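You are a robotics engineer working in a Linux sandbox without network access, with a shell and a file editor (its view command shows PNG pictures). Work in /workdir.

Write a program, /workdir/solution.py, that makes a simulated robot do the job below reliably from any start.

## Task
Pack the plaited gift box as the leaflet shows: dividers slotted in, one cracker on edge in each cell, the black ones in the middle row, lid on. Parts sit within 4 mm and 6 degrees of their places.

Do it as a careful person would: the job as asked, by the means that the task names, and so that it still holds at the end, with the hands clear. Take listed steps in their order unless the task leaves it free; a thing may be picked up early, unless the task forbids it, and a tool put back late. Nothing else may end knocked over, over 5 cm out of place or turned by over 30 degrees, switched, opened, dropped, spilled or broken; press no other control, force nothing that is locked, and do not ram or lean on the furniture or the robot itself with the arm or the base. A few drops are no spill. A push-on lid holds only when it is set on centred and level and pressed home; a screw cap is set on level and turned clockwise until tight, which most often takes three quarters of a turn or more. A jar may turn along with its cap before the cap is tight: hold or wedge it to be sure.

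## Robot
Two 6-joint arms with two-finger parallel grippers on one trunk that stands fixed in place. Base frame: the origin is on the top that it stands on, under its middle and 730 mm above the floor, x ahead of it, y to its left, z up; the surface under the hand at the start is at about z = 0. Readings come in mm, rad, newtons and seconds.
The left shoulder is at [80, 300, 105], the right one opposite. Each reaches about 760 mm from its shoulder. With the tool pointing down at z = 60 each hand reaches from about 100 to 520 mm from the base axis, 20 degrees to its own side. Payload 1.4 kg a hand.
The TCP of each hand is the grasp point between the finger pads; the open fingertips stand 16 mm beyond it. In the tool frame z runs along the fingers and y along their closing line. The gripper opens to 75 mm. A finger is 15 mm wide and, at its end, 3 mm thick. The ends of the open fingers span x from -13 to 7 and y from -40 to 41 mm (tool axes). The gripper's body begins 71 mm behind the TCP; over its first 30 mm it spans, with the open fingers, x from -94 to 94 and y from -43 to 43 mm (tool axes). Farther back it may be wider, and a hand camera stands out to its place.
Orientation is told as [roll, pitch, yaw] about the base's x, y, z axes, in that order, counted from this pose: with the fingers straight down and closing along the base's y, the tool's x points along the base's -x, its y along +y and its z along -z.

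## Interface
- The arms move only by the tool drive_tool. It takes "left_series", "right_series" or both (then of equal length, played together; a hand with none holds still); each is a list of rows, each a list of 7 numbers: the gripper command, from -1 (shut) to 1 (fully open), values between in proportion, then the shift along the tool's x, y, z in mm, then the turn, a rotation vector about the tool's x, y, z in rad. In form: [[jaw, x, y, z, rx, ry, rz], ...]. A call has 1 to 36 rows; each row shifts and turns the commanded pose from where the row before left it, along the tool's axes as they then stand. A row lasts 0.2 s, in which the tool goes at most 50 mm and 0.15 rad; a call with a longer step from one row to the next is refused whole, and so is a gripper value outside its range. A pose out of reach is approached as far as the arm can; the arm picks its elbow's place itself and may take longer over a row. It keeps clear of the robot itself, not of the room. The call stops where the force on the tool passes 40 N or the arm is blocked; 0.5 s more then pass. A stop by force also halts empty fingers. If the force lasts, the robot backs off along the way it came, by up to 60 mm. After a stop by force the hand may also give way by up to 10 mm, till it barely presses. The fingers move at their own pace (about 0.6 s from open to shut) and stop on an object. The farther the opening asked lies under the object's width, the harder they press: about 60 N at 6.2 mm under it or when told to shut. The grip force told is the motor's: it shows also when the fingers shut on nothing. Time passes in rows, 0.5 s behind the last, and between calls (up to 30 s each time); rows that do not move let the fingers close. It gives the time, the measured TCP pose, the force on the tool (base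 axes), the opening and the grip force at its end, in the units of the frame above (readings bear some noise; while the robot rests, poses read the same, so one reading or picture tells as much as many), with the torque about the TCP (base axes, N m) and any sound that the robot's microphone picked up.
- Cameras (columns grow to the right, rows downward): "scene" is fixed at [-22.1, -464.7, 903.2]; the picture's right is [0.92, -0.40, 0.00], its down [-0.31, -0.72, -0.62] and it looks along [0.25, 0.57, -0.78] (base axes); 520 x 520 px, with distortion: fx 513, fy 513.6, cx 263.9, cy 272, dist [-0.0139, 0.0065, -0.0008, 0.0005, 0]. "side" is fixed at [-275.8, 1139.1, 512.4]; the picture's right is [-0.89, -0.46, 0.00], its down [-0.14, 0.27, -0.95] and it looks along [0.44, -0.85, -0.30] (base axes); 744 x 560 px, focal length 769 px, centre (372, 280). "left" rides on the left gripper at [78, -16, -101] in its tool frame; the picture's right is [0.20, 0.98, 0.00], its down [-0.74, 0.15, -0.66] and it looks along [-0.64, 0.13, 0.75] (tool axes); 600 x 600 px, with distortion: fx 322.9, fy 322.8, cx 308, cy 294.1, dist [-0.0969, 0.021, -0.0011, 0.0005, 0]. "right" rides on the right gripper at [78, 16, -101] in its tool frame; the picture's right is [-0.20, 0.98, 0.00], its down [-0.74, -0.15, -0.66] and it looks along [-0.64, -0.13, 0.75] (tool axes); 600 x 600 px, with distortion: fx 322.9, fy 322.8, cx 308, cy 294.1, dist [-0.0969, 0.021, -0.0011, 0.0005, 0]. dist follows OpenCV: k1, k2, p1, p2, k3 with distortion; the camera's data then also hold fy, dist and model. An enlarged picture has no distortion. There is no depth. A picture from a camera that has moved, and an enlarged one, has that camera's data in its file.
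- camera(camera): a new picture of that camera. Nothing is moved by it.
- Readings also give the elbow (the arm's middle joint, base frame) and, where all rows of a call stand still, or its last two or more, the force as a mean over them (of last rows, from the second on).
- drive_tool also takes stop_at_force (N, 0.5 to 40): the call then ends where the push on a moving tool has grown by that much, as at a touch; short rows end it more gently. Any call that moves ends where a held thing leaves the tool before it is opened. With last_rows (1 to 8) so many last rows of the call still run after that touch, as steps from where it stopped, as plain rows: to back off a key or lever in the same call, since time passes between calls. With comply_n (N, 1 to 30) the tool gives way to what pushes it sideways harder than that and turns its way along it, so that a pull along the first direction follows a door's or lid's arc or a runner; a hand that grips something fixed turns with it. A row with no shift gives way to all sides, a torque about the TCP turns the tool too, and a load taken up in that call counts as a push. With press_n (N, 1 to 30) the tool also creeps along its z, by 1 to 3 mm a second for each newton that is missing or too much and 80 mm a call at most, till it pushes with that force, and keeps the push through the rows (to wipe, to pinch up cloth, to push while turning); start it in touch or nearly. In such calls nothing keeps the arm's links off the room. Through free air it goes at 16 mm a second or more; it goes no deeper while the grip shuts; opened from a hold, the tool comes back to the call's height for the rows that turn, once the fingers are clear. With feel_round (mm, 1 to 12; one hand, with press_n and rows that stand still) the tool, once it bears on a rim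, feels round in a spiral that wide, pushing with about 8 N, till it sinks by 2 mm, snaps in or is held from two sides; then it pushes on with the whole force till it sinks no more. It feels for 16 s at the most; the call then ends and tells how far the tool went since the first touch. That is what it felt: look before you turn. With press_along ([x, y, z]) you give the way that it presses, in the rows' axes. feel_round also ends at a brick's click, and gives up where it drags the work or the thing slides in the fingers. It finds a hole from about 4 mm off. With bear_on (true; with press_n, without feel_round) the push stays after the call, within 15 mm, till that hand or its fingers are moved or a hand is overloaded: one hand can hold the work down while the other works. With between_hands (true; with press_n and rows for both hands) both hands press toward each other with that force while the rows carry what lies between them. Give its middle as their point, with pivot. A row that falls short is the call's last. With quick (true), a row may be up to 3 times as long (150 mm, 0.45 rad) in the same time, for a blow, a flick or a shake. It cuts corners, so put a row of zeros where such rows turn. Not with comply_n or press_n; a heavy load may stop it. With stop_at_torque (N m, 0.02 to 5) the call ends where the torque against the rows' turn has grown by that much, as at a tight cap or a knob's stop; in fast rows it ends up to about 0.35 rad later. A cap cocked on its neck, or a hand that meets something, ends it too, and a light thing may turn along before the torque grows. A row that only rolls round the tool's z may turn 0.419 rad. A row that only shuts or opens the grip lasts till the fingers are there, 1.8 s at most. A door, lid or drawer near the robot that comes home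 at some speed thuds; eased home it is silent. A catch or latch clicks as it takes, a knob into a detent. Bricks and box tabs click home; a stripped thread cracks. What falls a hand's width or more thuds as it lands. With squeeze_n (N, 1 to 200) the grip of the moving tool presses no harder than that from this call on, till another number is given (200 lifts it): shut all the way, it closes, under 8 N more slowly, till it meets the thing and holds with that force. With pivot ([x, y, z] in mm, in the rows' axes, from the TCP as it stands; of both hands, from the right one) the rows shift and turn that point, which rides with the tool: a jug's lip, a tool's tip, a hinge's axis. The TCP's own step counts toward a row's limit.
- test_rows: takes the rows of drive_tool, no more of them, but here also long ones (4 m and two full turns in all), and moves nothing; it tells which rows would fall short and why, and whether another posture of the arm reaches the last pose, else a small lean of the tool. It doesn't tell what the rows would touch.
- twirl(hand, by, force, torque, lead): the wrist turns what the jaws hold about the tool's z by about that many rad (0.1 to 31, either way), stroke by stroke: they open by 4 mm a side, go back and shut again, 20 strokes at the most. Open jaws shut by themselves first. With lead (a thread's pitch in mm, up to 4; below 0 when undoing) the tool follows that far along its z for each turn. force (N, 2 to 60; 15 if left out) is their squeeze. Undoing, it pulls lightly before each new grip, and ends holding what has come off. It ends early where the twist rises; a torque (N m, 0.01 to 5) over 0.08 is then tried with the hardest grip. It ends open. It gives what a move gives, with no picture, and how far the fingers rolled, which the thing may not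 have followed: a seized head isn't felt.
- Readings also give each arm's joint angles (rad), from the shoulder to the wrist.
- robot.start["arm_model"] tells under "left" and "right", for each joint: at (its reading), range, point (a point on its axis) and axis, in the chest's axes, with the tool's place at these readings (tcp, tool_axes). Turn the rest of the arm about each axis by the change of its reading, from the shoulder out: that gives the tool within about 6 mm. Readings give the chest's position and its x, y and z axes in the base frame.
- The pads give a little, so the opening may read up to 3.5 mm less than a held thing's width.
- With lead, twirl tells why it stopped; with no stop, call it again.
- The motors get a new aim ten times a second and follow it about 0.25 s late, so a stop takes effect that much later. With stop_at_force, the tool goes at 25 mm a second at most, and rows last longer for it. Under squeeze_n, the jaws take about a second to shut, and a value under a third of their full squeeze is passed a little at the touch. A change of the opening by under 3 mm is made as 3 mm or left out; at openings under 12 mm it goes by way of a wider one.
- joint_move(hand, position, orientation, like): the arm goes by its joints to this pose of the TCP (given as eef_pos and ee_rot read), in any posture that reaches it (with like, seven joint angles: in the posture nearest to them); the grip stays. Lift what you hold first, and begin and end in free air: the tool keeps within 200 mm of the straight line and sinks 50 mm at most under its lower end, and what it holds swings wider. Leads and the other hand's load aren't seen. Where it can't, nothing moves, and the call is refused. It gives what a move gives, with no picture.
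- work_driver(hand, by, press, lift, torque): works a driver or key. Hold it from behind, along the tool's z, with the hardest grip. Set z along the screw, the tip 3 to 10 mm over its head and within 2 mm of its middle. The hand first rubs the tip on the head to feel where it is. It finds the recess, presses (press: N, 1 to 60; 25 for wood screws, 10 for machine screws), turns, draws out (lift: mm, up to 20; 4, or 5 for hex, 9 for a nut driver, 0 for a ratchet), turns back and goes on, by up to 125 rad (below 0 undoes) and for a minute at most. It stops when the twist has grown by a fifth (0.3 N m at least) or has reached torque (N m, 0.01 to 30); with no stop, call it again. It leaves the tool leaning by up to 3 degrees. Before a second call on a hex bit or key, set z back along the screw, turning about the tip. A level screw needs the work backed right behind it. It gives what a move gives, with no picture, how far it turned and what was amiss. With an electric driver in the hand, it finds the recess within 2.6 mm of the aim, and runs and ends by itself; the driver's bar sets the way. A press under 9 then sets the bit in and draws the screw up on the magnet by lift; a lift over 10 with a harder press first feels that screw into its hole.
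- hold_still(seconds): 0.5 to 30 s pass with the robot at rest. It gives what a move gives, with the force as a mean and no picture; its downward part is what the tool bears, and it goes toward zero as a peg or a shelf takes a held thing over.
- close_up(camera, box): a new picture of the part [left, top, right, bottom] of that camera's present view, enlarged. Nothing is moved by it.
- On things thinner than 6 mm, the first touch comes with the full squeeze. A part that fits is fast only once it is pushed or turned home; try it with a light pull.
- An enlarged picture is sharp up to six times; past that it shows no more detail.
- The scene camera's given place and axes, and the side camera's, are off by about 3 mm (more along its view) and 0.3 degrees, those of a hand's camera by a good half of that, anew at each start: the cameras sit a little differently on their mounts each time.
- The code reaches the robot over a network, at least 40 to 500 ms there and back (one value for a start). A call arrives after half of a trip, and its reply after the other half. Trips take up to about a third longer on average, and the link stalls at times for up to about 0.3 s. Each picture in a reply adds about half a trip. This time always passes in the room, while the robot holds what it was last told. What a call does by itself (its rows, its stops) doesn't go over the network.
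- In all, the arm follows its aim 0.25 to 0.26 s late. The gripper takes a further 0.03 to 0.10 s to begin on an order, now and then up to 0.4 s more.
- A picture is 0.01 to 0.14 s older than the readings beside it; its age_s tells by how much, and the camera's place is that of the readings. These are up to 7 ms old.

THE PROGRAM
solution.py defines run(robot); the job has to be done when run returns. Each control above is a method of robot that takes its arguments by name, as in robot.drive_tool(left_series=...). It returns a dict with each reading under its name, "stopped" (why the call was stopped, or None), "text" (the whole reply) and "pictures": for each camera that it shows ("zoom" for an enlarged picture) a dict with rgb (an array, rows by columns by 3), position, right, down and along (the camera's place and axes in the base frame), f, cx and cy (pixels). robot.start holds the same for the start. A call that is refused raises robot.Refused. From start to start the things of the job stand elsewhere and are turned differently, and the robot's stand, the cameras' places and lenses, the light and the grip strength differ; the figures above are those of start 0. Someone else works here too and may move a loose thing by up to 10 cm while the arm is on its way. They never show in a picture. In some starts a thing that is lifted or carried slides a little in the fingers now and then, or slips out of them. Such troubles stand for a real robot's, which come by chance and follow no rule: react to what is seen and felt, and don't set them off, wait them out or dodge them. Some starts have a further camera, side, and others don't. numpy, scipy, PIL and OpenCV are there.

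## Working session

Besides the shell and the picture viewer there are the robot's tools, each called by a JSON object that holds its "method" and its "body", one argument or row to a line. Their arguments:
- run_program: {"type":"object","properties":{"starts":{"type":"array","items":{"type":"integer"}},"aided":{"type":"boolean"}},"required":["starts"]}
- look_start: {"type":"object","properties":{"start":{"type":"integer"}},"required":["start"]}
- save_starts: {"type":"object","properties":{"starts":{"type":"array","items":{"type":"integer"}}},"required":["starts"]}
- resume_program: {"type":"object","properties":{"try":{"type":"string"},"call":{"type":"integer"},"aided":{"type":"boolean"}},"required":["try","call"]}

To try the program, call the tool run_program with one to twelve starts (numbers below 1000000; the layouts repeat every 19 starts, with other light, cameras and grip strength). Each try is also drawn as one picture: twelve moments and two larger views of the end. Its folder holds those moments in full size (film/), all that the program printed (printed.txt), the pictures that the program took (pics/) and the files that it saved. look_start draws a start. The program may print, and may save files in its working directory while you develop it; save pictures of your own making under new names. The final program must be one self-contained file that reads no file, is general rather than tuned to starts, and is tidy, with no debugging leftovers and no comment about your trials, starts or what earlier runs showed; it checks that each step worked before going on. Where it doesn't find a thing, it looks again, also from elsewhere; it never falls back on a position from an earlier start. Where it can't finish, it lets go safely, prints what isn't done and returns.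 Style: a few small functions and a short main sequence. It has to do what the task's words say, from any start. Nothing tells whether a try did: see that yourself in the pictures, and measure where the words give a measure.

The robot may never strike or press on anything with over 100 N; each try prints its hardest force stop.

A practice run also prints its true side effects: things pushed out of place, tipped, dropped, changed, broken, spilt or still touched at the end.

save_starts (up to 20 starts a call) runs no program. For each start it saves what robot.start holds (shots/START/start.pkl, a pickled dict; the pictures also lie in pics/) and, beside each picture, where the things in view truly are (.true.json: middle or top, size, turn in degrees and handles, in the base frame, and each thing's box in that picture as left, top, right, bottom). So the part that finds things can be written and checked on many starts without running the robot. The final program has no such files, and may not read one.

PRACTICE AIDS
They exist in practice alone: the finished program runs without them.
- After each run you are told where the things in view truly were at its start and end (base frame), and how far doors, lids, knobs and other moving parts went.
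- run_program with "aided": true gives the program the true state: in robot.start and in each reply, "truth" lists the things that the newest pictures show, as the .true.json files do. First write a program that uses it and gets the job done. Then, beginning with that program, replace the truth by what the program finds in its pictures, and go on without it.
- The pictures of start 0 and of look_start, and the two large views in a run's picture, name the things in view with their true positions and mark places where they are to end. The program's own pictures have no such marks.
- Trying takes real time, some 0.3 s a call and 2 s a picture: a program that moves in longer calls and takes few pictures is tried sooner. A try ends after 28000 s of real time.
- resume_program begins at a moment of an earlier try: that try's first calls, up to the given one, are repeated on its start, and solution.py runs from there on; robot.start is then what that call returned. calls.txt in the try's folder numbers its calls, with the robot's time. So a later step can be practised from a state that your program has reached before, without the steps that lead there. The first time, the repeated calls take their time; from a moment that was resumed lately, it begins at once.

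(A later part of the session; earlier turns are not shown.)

```bash
cd /workdir/dev; cat p4_arm.py p5_plan.py
```

```text
# ---------------------------------------------------------------- arms

JOINT_RANGE = np.array([(-2.5, -1.53, 0.3, -1.53, 0.04, -2.05), (2.5, 2.05, 3.05, 1.53, 3.10, 2.05)])
UPPER_ARM, FOREARM, ELBOW_BEND, WRIST, TOOL_REACH = 264.0, 252.3, 1.811, 74.0, np.array([-44, 0, -166.3])
FINGER_CUTS = [cuboid((-7.6, 4.9), (0.4, 3.2), [16]), cuboid((-31.3, 4.9), (1.7, 8), [-10.7]),
               cuboid((-52.9, 5.4), (2.8, 17.6), [-35]), cuboid((-90, 10), (0, 28), [-62])]
PALM, CAMERA = cuboid((-100, 16), (-62, 62), (-130, -60)), cuboid((16, 100), (-40, 40), (-130, -78))
HAND_POINTS = np.vstack([cuboid((-95, -44, 12), (-45, 0, 45), (-65, -110)), cuboid((45, 90), (-16, 16), [-105]), [(0, 0, 0)]])
FINGERTIPS = cuboid((-8, 5), (-20, 20), [16])
POSTS = np.vstack([cuboid([60], (-300, 300), (20, 60, 100)), cuboid([-10], [0], range(0, 300, 40))])
TRAVEL_HEIGHT = 95
FOLDED, STRETCHED = (-0.4, 2.0, 0.4, np.pi / 2, 0), (0.7, 1.0, 0.3, np.pi / 2, 0)


def fingers(opening):
    """Both fingers in three lengths each, from the tips back."""
    return [(np.vstack(cuts) + (0, opening / 2, 0)) * (1, side, 1) for cuts in zip(FINGER_CUTS, FINGER_CUTS[1:]) for side in (-1, 1)]


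@functools.lru_cache
def hand(*openings):
    """The room that a hand takes up while its fingers go through these openings."""
    return Shape(painted('grey', [*np.concatenate([fingers(opening) for opening in openings], axis=1), PALM, CAMERA]))


class Arm:
    """One arm. Its poses are true ones: the readings plus the error that its camera last measured."""

    def __init__(self, robot, side):
        self.robot, self.side, self.base = robot, side, np.array([60, 300 if side == 'left' else -300, 105.0])
        self.read(robot.start)
        self.mount = self.given_mount = inv(self.reading) @ camera_pose(robot.start['pictures'][side])
        self.error, self.jaw, self.parked, self.mount_errors = np.eye(4), 1.0, False, []
        self.partner = self.part = self.hold = None

    def read(self, reply):
        turn = Rotation.from_euler('xyz', reply[self.side + '_ee_rot']).as_rotvec()
        self.reading = frame(reply[self.side + '_eef_pos'], turn) @ DOWN
        self.opening, self.squeeze = reply[self.side + '_opening'], reply[self.side + '_grasp_force']
        note(self, reply=reply)

    def corrected(self, pose, error):
        return frame(pose[:3, 3]) @ error @ frame(-pose[:3, 3]) @ pose

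    def pose(self):
        return self.corrected(self.reading, self.error)

    def to_reading(self, pose):
        return self.corrected(pose, frame(-self.error[:3, 3], -turn_of(self.error)))

    def correct(self, motion):
        """Takes note that the hand truly is at motion @ pose."""
        true, read = motion @ self.pose(), self.reading
        self.error = frame(true[:3, 3] - read[:3, 3], turn_of(true @ inv(read)))

    def grips(self):
        """Whether something is between the fingers; a slack grip is read a second time."""
        if self.opening > 0.8 and self.squeeze < 0.8:
            self.read(self.robot.hold_still(seconds=1.5))
            note('SLACK', self.opening, self.squeeze)
        return self.opening > 0.8 and self.squeeze > 0.8

    def links(self, q):
        """Poses of the shoulder, elbow, wrist and tool at these joint angles."""
        shoulder = upright(self.base, q[0]) @ frame((20, 0, 0), (0, q[1], 0))
        elbow = shoulder @ frame((0, 0, UPPER_ARM), (0, q[2] - ELBOW_BEND, 0))
        wrist = elbow @ frame((FOREARM, 0, 0), (0, q[3] + ELBOW_BEND - np.pi, 0))
        roll = wrist @ frame((0, 0, -WRIST), (q[4] - np.pi / 2, 0, 0)) @ upright((0, 0, 0), q[5])
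        return shoulder, elbow, wrist, roll @ frame(TOOL_REACH) @ DOWN

    def joints(self, reading):
        """Joint angles for a reading; beyond its reach the elbow comes out straight, outside its range."""
        centre = mapped(reading, TOOL_REACH) - self.base
        swivel = np.arctan2(centre[1], centre[0])
        axes = upright((0, 0, 0), -swivel) @ reading @ DOWN
        pitch = np.arctan2(axes[0, 2], axes[2, 2])
        out, up = norm(centre[:2]) - 20 + WRIST * np.sin(pitch), centre[2] + WRIST * np.cos(pitch)
        span = np.hypot(out, up)
        a, b = (np.arccos(np.clip((p * p + span * span - r * r) / (2 * p * span), -1, 1))
                for p, r in ((UPPER_ARM, FOREARM), (FOREARM, UPPER_ARM)))
        shoulder, elbow = np.arctan2(out, up) - a, a + b + ELBOW_BEND - np.pi / 2
        return np.array([swivel, shoulder, elbow, pitch + np.pi - shoulder - elbow,
                         np.arccos(np.clip(axes[1, 2], -1, 1)), np.arctan2(axes[1, 0], axes[1, 1])])

    def margin(self, pose):
        """How far the joints stay from their ends at this pose, and the hand from the robot's own parts."""
        reading = self.to_reading(pose)
        q = self.joints(reading)
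        upper_arm = np.linspace(*(link[:3, 3] for link in self.links(q)[:2]), 8)
        distance = norm(mapped(reading, HAND_POINTS)[:, None] - np.vstack([POSTS, upper_arm]), axis=2).min()
        return min((q - JOINT_RANGE[0]).min(), (JOINT_RANGE[1] - q).min(), (distance - 65) / 150)

    def skeleton(self, pose):
        """Points along the arm and round the hand at this pose."""
        reading = self.to_reading(pose)
        spots = [link[:3, 3] for link in self.links(self.joints(reading))[:3]] + [mapped(reading, TOOL_REACH)]
        return np.vstack([*np.linspace(spots[:-1], spots[1:], 8), mapped(reading, HAND_POINTS)])

    def lowest(self, pose):
        """How far the fingertips and what they hold are over the table with the hand at this pose."""
        load = FINGERTIPS if self.hold is None else np.vstack([FINGERTIPS, mapped(self.hold, self.part.shape.corners)])
        return mapped(pose, load)[:, 2].min()

    def aloft(self, pose):
        """The pose with its load at travel height, leant outward as far as the wrist needs for that."""
        x, y = pose[:2, 3] - self.base[:2]
        poses = [self.corrected(pose, frame(turn=np.array([y, -x, 0]) * lean / np.hypot(x, y))) for lean in np.arange(0, 0.8, 0.05)]
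        poses = [above(leant, max(0, TRAVEL_HEIGHT - self.lowest(leant))) for leant in poses]
        return max(poses, key=lambda high: min(self.margin(high), 0.06))

    def tips(self, pose, colour='grey'):
        return Thing('fingers', Shape(painted(colour, fingers(self.opening)[:4])), pose)

    def hand_solids(self):
        return [mapped(self.pose(), solid + grown) for solid in (*fingers(self.opening), PALM) for grown in ((1, -1.5, 1), (1, 1.5, 1))]

    def arm_solids(self):
        spots = [self.base - (0, 0, 70)] + [link[:3, 3] for link in self.links(self.joints(self.reading))]
        spots[-1] = mapped(self.reading, (-44, 0, -90))
        cube = slab(36, 36, (-36, 36))
        return [np.vstack([a + cube, b + cube]) for a, b in zip(spots, spots[1:])] + self.hand_solids()

    def drive(self, rows, **options):
        """Plays rows of shifts and turns, as far as they go, and notices if either hand loses its part."""
        rows = [[self.jaw, *map(float, row)] for row in rows]
        for first in range(0, len(rows), 36):
            reply = self.robot.drive_tool(**{self.side + '_series': rows[first:first + 36]}, **options)
            for arm in (self, self.partner):
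                arm.read(reply)
                if arm.hold is not None and not arm.grips():
                    arm.hold = None
                    raise Slipped(arm.pose()[:3, 3])
            if reply['stopped']:
                break

    def follow(self, readings, stride):
        rows, last = [], self.reading
        for reading in readings:
            change, last = inv(last) @ reading, reading
            shift, turn = change[:3, 3], turn_of(change)
            count = int(max(norm(shift) / stride, norm(turn) / 0.13)) + 1
            rows += [np.r_[shift @ frame(turn=turn * i / count)[:3, :3], turn] / count for i in range(count)]
        self.drive(rows)

    def line(self, pose, stride=12):
        self.follow([self.to_reading(pose)], stride)

    def shift(self, way, stride=4):
        """Moves the hand's aim by this much, wherever the hand has got to."""
        self.line(frame(way) @ self.pose(), stride)

    def touch_down(self):
        """Creeps straight down till the hand bears lightly on something."""
        self.drive(np.zeros((12, 6)), press_n=2, press_along=list(-self.pose()[2, :3]))

    def arc(self, *postures):
        """Readings along the way through these postures, with all joints turning evenly unless the load hangs low."""
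        for start, end in zip(postures, postures[1:]):
            for share in np.linspace(0, 1, int(abs(end - start).max() / 0.09) + 2)[1:]:
                reading = self.links(start + (end - start) * share)[-1]
                pose = self.corrected(reading, self.error)
                yield self.to_reading(self.aloft(pose)) if self.lowest(pose) < TRAVEL_HEIGHT - 8 else reading

    def folded(self, swivel):
        """The folded posture at this swivel, but on the arm's own side while the other arm is at work."""
        return np.r_[swivel if self.partner.parked or swivel * self.base[1] > 0 else 0, FOLDED]

    def swing(self, end, fold):
        """Goes up and, clear of all things, to a posture: folded on the way if asked to, or else if it is held up.

        Tells whether it has got there.
        """
        self.parked = False
        for fold in (fold, True):
            high = self.to_reading(self.aloft(self.pose()))
            start = self.joints(high)
            self.follow([high, *self.arc(start, *[self.folded(start[0]), self.folded(end[0])] * fold, end)], 40)
            if norm((self.reading - self.links(end)[-1])[:3, 3]) < 50:
                return True
            self.shift((0, 0, 40), stride=12)
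        return False

    def travel(self, pose):
        """Goes to a place over this pose; tells whether the hand has got there."""
        return self.swing(self.joints(self.to_reading(self.aloft(pose))), self.parked)

    def park(self):
        """Turns the arm outward and stretches it there, out of the way and out of view."""
        self.parked = self.parked or self.swing(np.r_[2.4 * np.sign(self.base[1]), STRETCHED], True)

    def set_jaws(self, width):
        self.jaw = float(np.clip(width / 37.5 - 1, -1, 1))
        self.drive(np.zeros((1, 6)))

    def let_go(self, width):
        self.hold = None
        self.set_jaws(width)

    def pinch(self, width):
        """Shuts lightly on a brittle thing: again and again, each time 1 mm farther, till the fingers bear on it.

        Each time they end in their shortest and gentlest strokes: asked for a little less, they go just 3 mm.
        """
        wide = self.opening
        for aim in np.arange(min(width + 4.1, 68.1), width - 6, -1):
            strokes = int(np.clip((wide - aim) // 3 - 1, 1, 3))
            self.set_jaws(aim + 3 * strokes)
            for _ in range(strokes):
                self.set_jaws(self.opening - 2.4)
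            if self.squeeze > (3.3 if self.opening < width + 0.5 else 7):
                return
            self.set_jaws(wide)

    def look(self, points=None):
        """A view from the hand camera, enlarged round the given points. Both hands are masked, but for the other's holding tips."""
        box = (0, 0, 600, 600)
        if points is not None:
            lens = self.robot.start['pictures'][self.side]
            seen = mapped(inv(self.pose() @ self.mount), points)
            pixels = (seen[:, :2] / np.maximum(seen[:, 2:], 1) * lens['f'] + (lens['cx'], lens['cy'])).clip(0, 600)
            half = np.clip(np.ptp(pixels, axis=0).max() / 2 + 20, 100, 300)
            middle = ((pixels.min(0) + pixels.max(0)) / 2).clip(half, 600 - half)
            box = (*(middle - half), *(middle + half))
        view = View(self.robot.close_up(camera=self.side, box=[int(edge) for edge in box])['pictures']['zoom'])
        self.reading = view.pose @ inv(self.given_mount)
        if self.hold is None:
            self.find_fingers(view)
        view.pose = self.pose() @ self.mount
        view.hide(self.hand_solids() + self.partner.hand_solids()[0 if self.partner.hold is None else 8:])
        return view

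    def find_fingers(self, view):
        """Learns from the empty fingers in the view how the camera truly sits on the hand."""
        view.pose = self.given_mount
        for colour in ('grey', 'dark'):
            motion, score = fit(view, [self.tips(np.eye(4), colour)], [], np.eye(4), np.repeat([2, 0.002], 3), tries=3, blur=2.5)
            self.mount_errors.append((score, *motion[:3, 3]))
        errors = np.array(self.mount_errors)
        self.mount = frame(-np.median(errors[errors[:, 0] >= 0.7 * errors[:, 0].max(), 1:], axis=0)) @ self.given_mount




# ---------------------------------------------------------------- the job

ROUGH, FINE = np.array([8, 8, 8, 0.04, 0.04, 0.04]), np.array([3, 3, 3, 0.015, 0.015, 0.015])
IN_JIG = np.array([1.5, 1.5, 0.2, 0.002, 0.002, 0.01])
IN_HOLDER = np.array([2.5, 0.7, 0.2, 0.01, 0.002, 0.005])
IN_HAND = np.array([2, 0.8, 2, 0.002, 0.02, 0.002])
ASTRAY = np.array([8, 0.3, 6, 0, 0.08, 0])
IN_PLACE = np.array([2, 2, 2, 0.03, 0.01, 0.02])
ON_TABLE = np.array([5, 5, 0.3, 0.002, 0.002, 0.1])
ANYHOW = np.array([5, 5, 5, 0.1, 0.1, 0.1])
IN_SEAT = {'stand': (1.5, 0.6, 0.3, 0.03, 0, 0.02), 'box': (2.5, 1.5, 0.3, 0.05, 0, 0.04), 'block': (10, 0.4, 0.3, 0.03, 0, 0.005)}
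LEAST_SCORE = {'box': 0.2, 'lid': 0.3, 'block': 0.24, 'stand': 0.2, 'fingers': 0.12}
# Stances of a watching hand: turns round the box, distances, and heights with tilts.
AT_CORNER = ((0.6, 0.45, -0.45, 0.3, -0.3), (220, 240, 260), ((150, 0.6), (160, 0.4), (130, 0.7)))
AT_END = ((0, 0.2, -0.2, 0.4), (200, 225, 250), ((215, 0.3), (195, 0.4), (170, 0.5)))
BERTH, ATTEMPTS = 15, 8


def corners(group):
    return np.vstack([thing.corners() for thing in group])


def sliding(pose, shift, turn):
    """The ways in which a thing at this pose can slide and turn on the table, as rows in its own axes."""
    return np.kron(np.eye(2), pose[:3, :3]) * np.c_[[shift, shift, 0, 0, 0, turn]]


def cloud(things, spot, reach):
    points = np.vstack([mapped(thing.pose, thing.shape.cloud) for thing in things])
    return points[norm(points - spot, axis=1) < reach]


def clearance(shape, pose, points):
    """How far a shape at this pose stays from the points and from the table, which it may just touch."""
    local = np.float32(mapped(inv(pose), points).T)
    return min(mapped(pose, shape.corners)[:, 2].min() + 3,
               *((planes[:, :3] @ local + planes[:, 3:]).max(0).min(initial=99) for planes, _ in shape.parts))


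def backed(grip, distance):
    return frame(grip.back * distance) @ grip.pose


def way_round(arm, part, goal, grasp):
    """The better of a part's two ways round in its place, with the hand at this pose on it, and the joints' room then."""
    heights = (0, HANDLING[part.name].entry + 20)
    return max(((goal @ way, min(arm.margin(above(goal @ way, height) @ grasp) for height in heights)) for way in BOTH_WAYS),
               key=lambda choice: choice[1])


# A way to take a part: its merit, the joints' room at the goal, the part's spin, the grip, and whether the part can be
# packed so or has to change hands first.
Option = collections.namedtuple('Option', 'merit room spin grip packs')


def options(arm, part, goal, obstacles, berth):
    """The ways in which the arm may take a part, keeping its hand this berth from the obstacles if it can."""
    handling, points = HANDLING[part.name], cloud(obstacles, part.middle(), 200)
    for grip in handling.grips:
        room = way_round(arm, part, goal, grip.pose)[1]
        packs = grip.packs and room > -0.1
        for spin in handling.spins:
            clear = np.inf
            for distance in (-3 if grip.packs else 5, 35):
                if clear > -6:
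                    clear = min(clear, clearance(hand(grip.opening, grip.width), part.pose @ spin @ backed(grip, distance), points))
            if clear > -6:
                merit = grip.merit + 3 * packs + 1.5 * min(clear / berth, 1) + 0.7 * min(clear, 0)
                yield Option(merit, room if packs else 1, spin, grip, packs)


def rate(arm, pose, option, distance):
    """An option's merit with the part at this pose: the more room for the joints and the steeper the way in, the better."""
    pose = pose @ option.spin
    room = min(option.room, *(arm.margin(pose @ backed(option.grip, back)) for back in (0, distance)))
    return option.merit + 10 * min(room, 0.15) + room / 2 - 20 * (room < -0.1) + 3 * pose[2, :3] @ option.grip.back


def plan(arms, part, goal, obstacles, berth, attempt):
    """The best arm and option; with each further attempt more is left to chance."""
    random = np.random.default_rng(attempt)
    merit, arm, option = max(((rate(arm, part.pose, option, 33) - 0.1 * arm.parked + 0.06 * attempt * random.normal(), arm, option)
                              for arm in arms for option in options(arm, part, goal, obstacles, berth)),
                             key=lambda choice: choice[0], default=(-99, None, None))
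    if merit < -8:
        raise Trouble('no hand can get at it')
    return arm, option


def meeting(giver, taker, part, goal):
    """A pose of the giver's hand in the air from which the other hand can take the part."""
    aloft = frame((0, 0, 500))
    ways = sorted(options(taker, Thing(part.name, part.shape, aloft @ giver.hold), goal,
                          [Thing('hand', hand(round(giver.opening)), aloft)], BERTH), key=lambda option: -option.merit)
    ways = [option for option in ways if option.merit > ways[0].merit - 0.6]
    random, choices = np.random.default_rng(0), []
    for pose in scatter((310, 0, 230), (80, 110, 40), 12000):
        wrist = mapped(pose, TOOL_REACH)
        if ways and wrist[2] > 170 and (wrist - pose[:3, 3])[1] * np.sign(giver.base[1]) > 40 and (room := giver.margin(pose)) > 0.12:
            choices += [(rate(taker, pose @ giver.hold, ways[index], 90) + 3 * min(room, 0.3), pose)
                        for index in random.integers(len(ways), size=10)]
    if not choices:
        raise Trouble('it cannot change hands')
    return max(choices, key=lambda choice: choice[0])[1]


def vacancy(arm, part, box, things):
    """A pose of the hand at which its part rests on a free piece of the table."""
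    points = cloud(things, box.middle(), 600)
    spots = [spot for spot in cuboid(range(150, 451, 20), box.pose[1, 3] + np.arange(-240, 241, 20), [0])
             if 200 < norm(spot - arm.base) < 450]
    spot = max(spots, key=lambda spot: norm((points - spot)[:, :2], axis=1).min())
    poses = [upright(spot, yaw) @ frame(turn=(0, -tilt, 0)) @ DOWN for yaw in np.arange(12) * np.pi / 6 for tilt in np.arange(-0.3, 0.61, 0.1)]
    poses = [above(pose, -arm.lowest(pose)) for pose in poses]
    return max(poses, key=lambda pose: 100 * min(arm.margin(pose), 0.1) + min(clearance(part.shape, pose @ arm.hold, points), 5)
               - mapped(pose @ arm.hold, part.shape.middle)[2] / 4)


def lookout(arm, box, stances, busy):
    """A pose on the arm's own side of the box for watching it: at the first stance that is in reach and clear of the
    other arm at its busy poses."""
    others = np.vstack([arm.partner.skeleton(pose) for pose in busy])
    poses = [upright(box.pose[:3, 3], (turn - np.pi / 2) * np.sign(arm.base[1])) @ frame((-distance, 0, height), (0, -tilt, 0)) @ DOWN
             for turn, distance, (height, tilt) in itertools.product(*stances)]
    return max(poses, key=lambda pose: min(arm.margin(pose), 0.08, (norm(arm.skeleton(pose)[:, None] - others, axis=2).min() - 80) / 250))


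def viewpoints(arm, spot, distance):
    """Three poses from which the hand's camera sees a spot, from sides as unlike as the arm can reach."""
    poses = [upright(spot, yaw) @ frame(turn=(roll, pitch, 0)) @ DOWN @ frame((0, 0, -distance))
             for yaw in np.arange(12) * np.pi / 6 for roll in (-0.45, 0, 0.45) for pitch in (-0.6, -0.3, 0, 0.3)]
    rooms = np.array([min(arm.margin(pose), 0.08, (EASELS - mapped(pose, HAND_POINTS)[:, 0].max()) / 150) for pose in poses])
    poses = [pose for pose, room in zip(poses, rooms) if room >= np.sort(rooms)[-6]]
    eyes = np.array([(pose @ arm.mount)[:3, 3] for pose in poses])
    chosen = [eyes[:, 2].argmax()]
    for _ in range(2):
        chosen.append(norm(eyes[:, None] - eyes[chosen], axis=2).min(1).argmax())
    return [poses[index] for index in chosen]


def descent(part, goal, eye):
    """The poses through which a part is steered down: till it has entered its place, a cracker to the floor."""
    if part.name == 'lid':
        x, y = np.sign(mapped(inv(goal), eye.pose()[:3, 3])[:2])
        return [goal @ frame((x * out, y * out, height), (-0.075 * y * slant, 0.05 * x * slant, 0)) for height, out, slant in LID_WAY]
    heights = HANDLING[part.name].entry + np.array([28, 21, 15, 10, 6, 2, -2, -6, -10])
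    return [above(goal, height) for height in (*heights, *((27, 20, 14, 9, 4, 0) if part.name in CRACKER else ()))]


def whole_view(robot, arms, camera):
    """A fixed camera's view, put together from its four enlarged quarters."""
    rows, columns = (size // 2 for size in robot.start['pictures'][camera]['rgb'].shape[:2])
    quarters = [[robot.close_up(camera=camera, box=[x, y, x + columns, y + rows])['pictures']['zoom']
                 for x in (0, columns)] for y in (0, rows)]
    view = View({**quarters[0][0], 'rgb': np.vstack([np.hstack([part['rgb'] for part in row]) for row in quarters])})
    view.hide([solid for arm in arms for solid in arm.arm_solids()])
    return view


def outlooks(robot, arms):
    """Views of the table, one after the other, from ever other places."""
    for arm in arms:
        arm.park()
    yield whole_view(robot, arms, 'scene')
    if 'side' in robot.start['pictures']:
        yield whole_view(robot, arms, 'side')
    for arm in arms:
        for turn in (-np.pi / 2, np.pi / 2):
            arm.travel(upright((300, arm.base[1], 210), turn) @ frame(turn=(0, -0.4, 0)) @ DOWN)
            yield arm.look()
        arm.park()
```

```bash
cd /workdir/dev; cat p6_job.py
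```

```text
class Finder:
    """Knows where the things are, and keeps that up to date by looking."""

    def __init__(self, robot):
        self.robot, self.arms = robot, [Arm(robot, 'left'), Arm(robot, 'right')]
        self.arms[0].partner, self.arms[1].partner = self.arms[::-1]
        self.things, self.box = [], None

    def family(self, holder):
        return [holder] + [thing for thing in self.things if thing.holder is holder is not thing]

    def rest(self, group):
        return [thing for thing in self.things if thing not in group]

    def missing(self):
        return [name for name, (count, _) in SOUGHT.items() for _ in range(count - sum(t.name == name for t in self.things))]

    def survey(self):
        """Finds the block, the stands, the box and the lid."""
        for view in outlooks(self.robot, self.arms):
            centres = [centre for centre in cuboid((210, 410), range(-700, 701, 200), [0])
                       if view.shows(view.pixels(centre + slab(60, 60, [0]))).any()]
            for name in dict.fromkeys(self.missing()):
                view.hide([corners(self.family(thing)) for thing in self.things if thing.holder is thing])
                groups = [[Thing(*part[:2], frame((0, *part[2:]))) for part in parts] for parts in SOUGHT[name][1]]
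                for score, group in sorted((place for group in groups for place in scan(view, group, centres)), key=lambda place: -place[0]):
                    if score > 0.32 and name in self.missing() and all(norm((group[0].pose - t.pose)[:2, 3]) > 70 for t in self.things):
                        for thing in group:
                            thing.holder = group[0]
                        self.things += group
            if not self.missing():
                self.box = next(thing for thing in self.things if thing.name == 'box')
                return
        raise Hopeless('not found: ' + ', '.join(self.missing()))

    def seek(self, holder):
        """Finds a holder that has been moved on the table; tells whether it could."""
        group = self.family(holder)
        for view in outlooks(self.robot, self.arms):
            score, found = max(scan(view, group, holder.pose[:3, 3] + slab(70, 70, [0]), self.rest(group)), key=lambda place: place[0])
            if score > 0.32:
                for thing, there in zip(group, found):
                    thing.pose = there.pose
                return True
        return False

    def register(self, arm, view, group, spread, least=0.15):
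        """Learns from where a group shows in the view where the hand truly is; tells whether it shows."""
        motion, score = fit(view, group, self.rest(group), frame(view.pose[:3, 3]), spread, tries=5 if spread is ROUGH else 2)
        if score > least:
            arm.correct(inv(motion))
            view.pose = inv(motion) @ view.pose
        return score > least

    def sight(self, arm, holder, spread=FINE):
        """A view of a holder and its parts, from which the hand learns where it truly is."""
        group = self.family(holder)
        view = arm.look(None if spread is ROUGH else corners(group))
        if not self.register(arm, view, group, spread, LEAST_SCORE[holder.name] * (1 if spread is ROUGH else 0.7)):
            raise Lost(holder)
        return view

    def match(self, view, part, pivot, spread):
        """The pose of a divider or the lid at which its edges fit the view best, and the score of that."""
        motion, score = fit(view, [part], self.rest([part]), pivot, spread)
        return motion @ part.pose, score

    def home(self, arm, part, spread=FINE):
        """A view from which the hand learns where it is to a part: by the part's holder, or by the loose part itself."""
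        if part.holder.name in LEAST_SCORE:
            return self.sight(arm, part.holder, spread)
        view, others = arm.look(), self.rest([part])
        self.register(arm, view, others, spread)
        if part.name in CRACKER:
            pose, score = hunt([evidence(view, part, others)], part.shape, [part.pose], sliding(part.pose, spread[0], 0))
        else:
            pose, score = self.match(view, part, frame(part.middle()), ON_TABLE * spread[0] / 5)
        note('HOME', round(score, 2), perr(pose, part.pose))
        if score < 0.1:
            raise Lost(part)
        part.pose = pose
        return view

    def inspect(self, arm, part, spot, distance):
        """Views of a spot from three sides; where something known stands near a part, they are enlarged round both."""
        arm.partner.park()
        others, views = self.rest([part]), []
        near = [thing for thing in others if thing.holder and len(cloud(self.family(thing.holder)[:1], part.middle(), 70))]
        for pose in viewpoints(arm, spot, distance):
            arm.travel(pose)
            arm.set_jaws(75)
            views.append(arm.look())
            self.register(arm, views[-1], others, ROUGH)
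            if near:
                views[-1] = arm.look(corners([*near, part]))
                self.register(arm, views[-1], near, FINE)
        return views

    def seats(self, part):
        """The free places in which a holder would keep the part upright, with their holders."""
        seats = [(holder.pose @ place, holder) for kind, name, place in SEATS if name == part.name
                 for holder in self.things if holder.name == kind]
        return [(seat, holder) for seat, holder in seats
                if all(norm(mapped(seat, part.shape.middle) - thing.middle()) > 12 for thing in self.rest([part]) if thing.name in HANDLING)]

    def identify(self, part, views, spot, reach):
        """Takes a part to be where the views show it best within reach of a spot: in a seat, on the table or anyhow.

        Tells whether they show it at all.
        """
        shape, others, close = part.shape, self.rest([part]), np.max(reach) < 50
        clues = [evidence(view, part, others) for view in views]
        obstacles = cloud(others, spot, np.ptp(shape.corners) / 2 + 35) if close else ()
        seeds = scatter(spot, reach, 5000 if close else 30000) @ frame(-shape.middle)
        kinds = [(seeds, np.diag(np.repeat([10, 0.33], 3)), obstacles, part, 0)]
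        kinds += [([levelled(seed) @ rest for seed in seeds[::3]], sliding(rest, 10, 0.3), obstacles, part, 0.08) for rest in RESTS[part.name]]
        kinds += [([seat], np.diag(IN_SEAT[holder.name]), (), holder, 0.08) for seat, holder in self.seats(part)
                  if (abs(mapped(seat, shape.middle) - spot) < reach + 20).all()]
        finds = [(*hunt(clues, shape, *kind), holder, bonus) for *kind, holder, bonus in kinds]
        part.pose, score, part.holder, bonus = max(finds, key=lambda find: find[1] + find[3])
        note(found(part, finds, clues, self))
        return score + bonus > 0.15

    def sharpen(self, part, views):
        """Fits a loose divider's or lid's edges to the views, either way up."""
        middle, finds = frame(part.shape.middle), []
        spread = ON_TABLE if abs(part.pose[2, :3]).max() > 0.9999 else ANYHOW
        for part.pose in (part.pose, part.pose @ middle @ frame(turn=(np.pi, 0, 0)) @ inv(middle)):
            scores = []
            for view, share in zip(views * 2, np.geomspace(1.5, 0.3, 6)):
                part.pose, score = self.match(view, part, frame(part.middle()), spread * share)
                scores.append(score)
            finds.append((part.pose, sum(scores[3:])))
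        part.pose = max(finds, key=lambda find: find[1])[0]
        note('SHARP', [round(find[1], 2) for find in finds], part.middle(), part.pose[2, :3], compare(part, self.box))

    def examine(self, arm, part):
        """Looks closely at a part, and learns how it lies and in what; tells whether it is there."""
        views = self.inspect(arm, part, part.middle(), 130)
        if not self.identify(part, views, part.middle(), 30):
            return False
        if part.holder is part and part.name not in CRACKER:
            self.sharpen(part, views)
        return True

    def handier(self, spot):
        return min(self.arms, key=lambda arm: abs(norm(spot - arm.base) - 340) + 40 * arm.parked)

    def searches(self, part, spot):
        """Views, with the middle and the reach of what to search in them: round a spot, then all over the table."""
        yield self.inspect(self.handier(spot), part, spot, 200), spot, np.array([220, 220, 40])
        for view in outlooks(self.robot, self.arms):
            yield [view], TABLE_MIDDLE, TABLE_REACH

    def locate(self, part, spot):
        """Finds a part that has got away near this spot."""
        part.pose, part.holder = NOWHERE, part
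        for search in self.searches(part, np.r_[spot[:2], 30]):
            if self.identify(part, *search) and self.examine(self.handier(part.middle()), part):
                return
            part.pose, part.holder = NOWHERE, part
        raise Hopeless('it is not to be found')


class Packer(Finder):
    """Moves the parts."""

    def __init__(self, robot):
        super().__init__(robot)
        self.packed, self.packs, self.handed = [], False, False

    def carrier(self):
        return next((arm for arm in self.arms if arm.hold is not None), None)

    def approach(self, arm, part, grip, start):
        """Homes in on a part from this far back, till it lies between the open fingers."""
        if not arm.travel(part.pose @ backed(grip, start)):
            raise Trouble('the hand does not get near')
        arm.set_jaws(grip.opening)
        self.home(arm, part, ROUGH)
        on_table = arm.lowest(part.pose @ grip.pose) < 2
        for distance in (70, 50, 34, 27, 21, 13, 6, 0)[2 * (start < 70):7 if on_table else 8]:
            aim = part.pose @ backed(grip, distance)
            arm.line(aim)
            view = self.home(arm, part)
            if distance < 21 and norm((arm.pose() - aim)[:3, 3]) > 8:
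                raise Trouble('the hand is held up')
            if distance == 21 and part.name in DIVIDERS and part.holder is not part:
                pose, score = self.match(view, part, part.pose, IN_HOLDER)
                part.pose = pose if score > 0.35 else part.pose
        for _ in range(3):
            aside = (inv(arm.pose()) @ part.pose @ backed(grip, distance))[1, 3]
            if abs(aside) < 0.9:
                break
            arm.shift(arm.pose()[:3, 1] * aside)
            self.home(arm, part)
        if on_table:
            arm.touch_down()
            arm.correct(frame((0, 0, -arm.lowest(arm.pose()))))

    def grasp(self, arm, part, grip):
        """Shuts the fingers on a part, lightly if it is brittle or taken by its edges."""
        off = (inv(arm.pose()) @ part.pose @ grip.pose)[:3, 3]
        note('GRIP', perr(arm.pose(), part.pose @ grip.pose), 'mount', (arm.given_mount - arm.mount)[:3, 3], len(arm.mount_errors))
        if abs(off[1]) > 2.5 or norm(off) > 7.5:
            raise Trouble('the hand does not get there')
        if part.name in CRACKER or grip.width > 40:
            arm.pinch(grip.width)
        else:
            arm.set_jaws(0)
        if not arm.grips():
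            raise Trouble('the fingers shut on nothing')
        if arm.opening > grip.width + 1.8:
            raise Trouble('the fingers shut on something else')
        off = inv(arm.pose()) @ part.pose @ grip.pose
        arm.part, arm.hold = part, frame(off[:3, 3] * (1, 0, 1), turn_of(off) * (0, 1, 0)) @ inv(grip.pose)

    def pick(self, part, arm, option):
        """Takes a part from where it lies, or from the other hand."""
        giver, part.pose = self.carrier(), part.pose @ option.spin
        note('==', part.name, arm.side, option.packs, option.grip.pose[:3, 2], option.grip.opening, part.pose[:3, 3], part.pose[:3, :3] @ option.grip.back)
        if not giver:
            arm.partner.park()
        try:
            self.approach(arm, part, option.grip, 90 if giver else 34)
            self.grasp(arm, part, option.grip)
        except Trouble:
            arm.set_jaws(option.grip.opening)
            arm.shift(part.pose[:3, :3] @ option.grip.back * 40, stride=8)
            raise
        part.holder, self.packs, self.handed = None, option.packs, bool(giver)
        if giver:
            giver.let_go(giver.opening + 14)
            giver.shift(giver.pose()[:3, 2] * -70, stride=10)
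            giver.park()
        else:
            arm.shift((0, 0, 35), stride=8)

    def fetch(self, part, goal, attempt):
        """Gets a part into a hand that can pack it, by way of the other hand if need be."""
        if not self.carrier():
            self.pick(part, *plan(self.arms, part, goal, self.rest([part]), 4, attempt))
        for _ in range(2):
            if self.packs:
                break
            giver = self.carrier()
            giver.travel(meeting(giver, giver.partner, part, goal))
            part.pose, part.holder = giver.pose() @ giver.hold, giver.tips(giver.pose())
            obstacles = [Thing('hand', hand(round(giver.opening)), giver.pose()), *self.rest([part])]
            self.pick(part, *plan([giver.partner], part, goal, obstacles, BERTH, attempt))
        if not self.packs:
            raise Trouble('no hand can bring it to its place')

    def post(self, eye, stance):
        """Brings a free hand to a pose from which it watches the box."""
        eye.travel(stance)
        eye.set_jaws(75)
        for spread in (ROUGH, FINE):
            self.sight(eye, self.box, spread)

    def side_view(self, eye, part):
        view = eye.look(corners([self.box, part]))
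        view.hide(eye.partner.hand_solids())
        view.pose = inv(fit(view, [self.box], self.rest([self.box]), self.box.pose, IN_JIG)[0]) @ view.pose
        return view

    def gauge(self, arm, part):
        """Holds a part across the box, where the other hand's camera sees its face and so how it lies between the fingers."""
        eye, grasp = arm.partner, inv(arm.hold)
        pose = arm.aloft(way_round(arm, part, self.box.pose @ ACROSS, grasp)[0] @ grasp)
        stance = lookout(eye, self.box, AT_END, [pose])
        if eye.margin(stance) > 0 and arm.travel(pose):
            self.post(eye, stance)
            for spread in (ROUGH, FINE):
                self.watch(arm, arm, part, spread)
            view = self.side_view(eye, part)
            note(gauged(view, part, self))
            part.pose = hunt([evidence(view, part, self.rest([part]))], part.shape, [part.pose], np.diag(ASTRAY))[0]
            note('GAUGE', compare(part, self.box))
            arm.hold = inv(arm.pose()) @ part.pose
            eye.park()

    def watch(self, eye, arm, part, spread=FINE):
        """Looks at the box and at the part in the hand."""
        part.pose = arm.pose() @ arm.hold
        if eye is arm:
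            view = self.sight(arm, self.box, spread)
        else:
            view = self.side_view(eye, part)
            arm.correct(fit(view, [part], self.rest([part]), arm.pose(), spread, tries=5 if spread is ROUGH else 2)[0])
        part.pose = arm.pose() @ arm.hold
        note('OPEN', compare(part, self.box))
        if part.name in DIVIDERS:
            pose, score = self.match(view, part, part.pose @ frame(inv(arm.hold)[:3, 3]), IN_HAND)
            if score > 0.25:
                if gap(pose, part.pose, part.shape.corners) > 4:
                    arm.hold = inv(arm.pose()) @ pose
                part.pose = pose

    def lower(self, eye, arm, part, goal, offset):
        """Lowers the part step by step, keeping it lined up; tells whether it has got home."""
        entry = HANDLING[part.name].entry
        for aim in descent(part, goal, eye):
            height = aim[2, 3] - goal[2, 3]
            aim = aim @ frame((*offset, 0)) if height > entry - 15 else aim
            if part.name in CRACKER:
                aim = above(aim, max(0, RIM - 1 - mapped(aim @ inv(arm.hold), FINGERTIPS)[:, 2].min()))
            arm.line(aim @ inv(part.pose) @ arm.pose(), stride=5)
            self.watch(eye, arm, part)
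            note('ERR', round(height), perr(part.pose, aim), compare(part, self.box))
            if 3 < height < entry and part.pose[2, 3] - aim[2, 3] > (3 if height > entry - 5 else 5):
                return False
        if part.name in CRACKER:
            return norm((part.pose - goal)[:2, 3]) < 1.5
        for height in np.linspace(height, -2, round(height / 8) + 2)[1:]:
            arm.shift((0, 0, min(0, height + goal[2, 3] - part.pose[2, 3])))
            self.watch(eye, arm, part)
            note('ERR', round(height), perr(part.pose, goal), compare(part, self.box))
            if part.pose[2, 3] - goal[2, 3] > max(height, 0) + 6:
                return False
        return True

    def place(self, arm, part, goal):
        """Carries a part over its place, lines it up, lowers it home, lets go and looks how it sits."""
        handling, eye, goal = HANDLING[part.name], arm, way_round(arm, part, goal, inv(arm.hold))[0]
        if part.name == 'lid':
            eye = arm.partner
            self.post(eye, lookout(eye, self.box, AT_CORNER, [above(goal, height) @ inv(arm.hold) for height in (0, 60)]))
        elif self.handed:
            self.gauge(arm, part)
        arm.travel(goal @ inv(arm.hold))
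        self.watch(eye, arm, part, ROUGH)
        for offset in OFFSETS:
            if self.lower(eye, arm, part, goal, offset):
                break
            note('AGAIN')
            arm.shift((0, 0, goal[2, 3] + handling.entry + 30 - part.pose[2, 3]), stride=6)
            self.watch(eye, arm, part)
        else:
            raise Trouble('it does not go in')
        arm.let_go(handling.release)
        arm.shift((0, 0, 30), stride=6)
        self.check(eye, part, goal)

    def check(self, eye, part, goal):
        """Learns how a part sits that has been let go in its place: by its edges if they tell, else from three sides."""
        part.pose, part.holder = goal, self.box
        if part.name not in CRACKER:
            pose, score = self.match(self.sight(eye, self.box), part, goal, IN_PLACE)
            note('AFTER', round(score, 2), perr(pose, goal), compare(Thing(part.name, part.shape, pose), self.box))
            if score > 0.15 and norm((pose - goal)[:3, 3]) < 3.2:
                return
        if not self.examine(eye, part):
            raise Lost(part)

    def sits(self, part, goal):
        off = (mapped(inv(goal), part.middle()) - part.shape.middle) / (2.7, 3.5, 3.5)
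        return part.holder is not None and norm(off) < 1 and abs(part.pose[:3, 1] @ goal[:3, 1]) > np.cos(0.17)

    def set_down(self, arm):
        """Lays what a hand holds on a free piece of the table."""
        part, others = arm.part, self.rest([arm.part])
        pose = vacancy(arm, part, self.box, others)
        arm.partner.park()
        arm.travel(pose)
        part.pose = arm.pose() @ arm.hold
        self.register(arm, arm.look(), others, ROUGH)
        arm.line(above(pose, 15))
        arm.touch_down()
        part.pose, part.holder = arm.pose() @ arm.hold, part
        arm.let_go(arm.opening + 14)
        arm.shift((0, 0, 40), stride=8)

    def recover(self, part, trouble):
        """Learns anew where things are after something has gone wrong."""
        lost = trouble.args[0] if isinstance(trouble, Lost) else None
        if lost and lost.name in SOUGHT and lost.pose[2, 2] > 0.9999 and lost.pose[2, 3] < 3 and self.seek(lost):
            return
        if self.carrier():
            self.set_down(self.carrier())
        self.locate(part, trouble.args[0] if isinstance(trouble, Slipped) else part.middle())

    def pack(self, name, place):
        """Brings the nearest part of this name to its place, trying anew while it does not sit there."""
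        part, trouble = min((thing for thing in self.things if thing.name == name and thing not in self.packed),
                            key=lambda thing: norm(thing.pose[:2, 3] - (self.box.pose @ place)[:2, 3])), None
        for attempt in range(ATTEMPTS):
            try:
                if trouble:
                    self.recover(part, trouble)
                trouble, goal = None, self.box.pose @ place
                if name in CRACKER or not self.sits(part, goal):
                    self.fetch(part, goal, attempt)
                    self.place(self.carrier(), part, goal)
                if self.sits(part, goal):
                    part.holder = self.box
                    return self.packed.append(part)
                note(tell(name, 'off', perr(part.pose, goal)[:3], part.holder.name))
            except Trouble as error:
                note(tell(name, error))
                trouble = error
        raise Hopeless(str(trouble or 'it does not sit in its place'))

    def finish(self):
        """Lays down what is still held and takes both arms out of the way."""
        with contextlib.suppress(Slipped):
            if self.carrier():
                self.set_down(self.carrier())
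        for arm in self.arms:
            arm.park()


def run(robot):
    note((robot := Spy(robot)) and '')
    packer = Packer(robot)
    try:
        packer.survey()
        note([(t.name, t.pose[:2, 3], round(np.degrees(yaw_of(t.pose)))) for t in packer.things])
        for name, place in STEPS:
            packer.pack(name, place)
    except (Hopeless, robot.Refused) as reason:
        print(f'Stopped: {reason}. Not packed:', ', '.join(name for name, _ in STEPS[len(packer.packed):]))
    packer.finish()
    scene_shot(robot, 'end', packer.box.pose[:3, 3] + (0, 0, 40))
```

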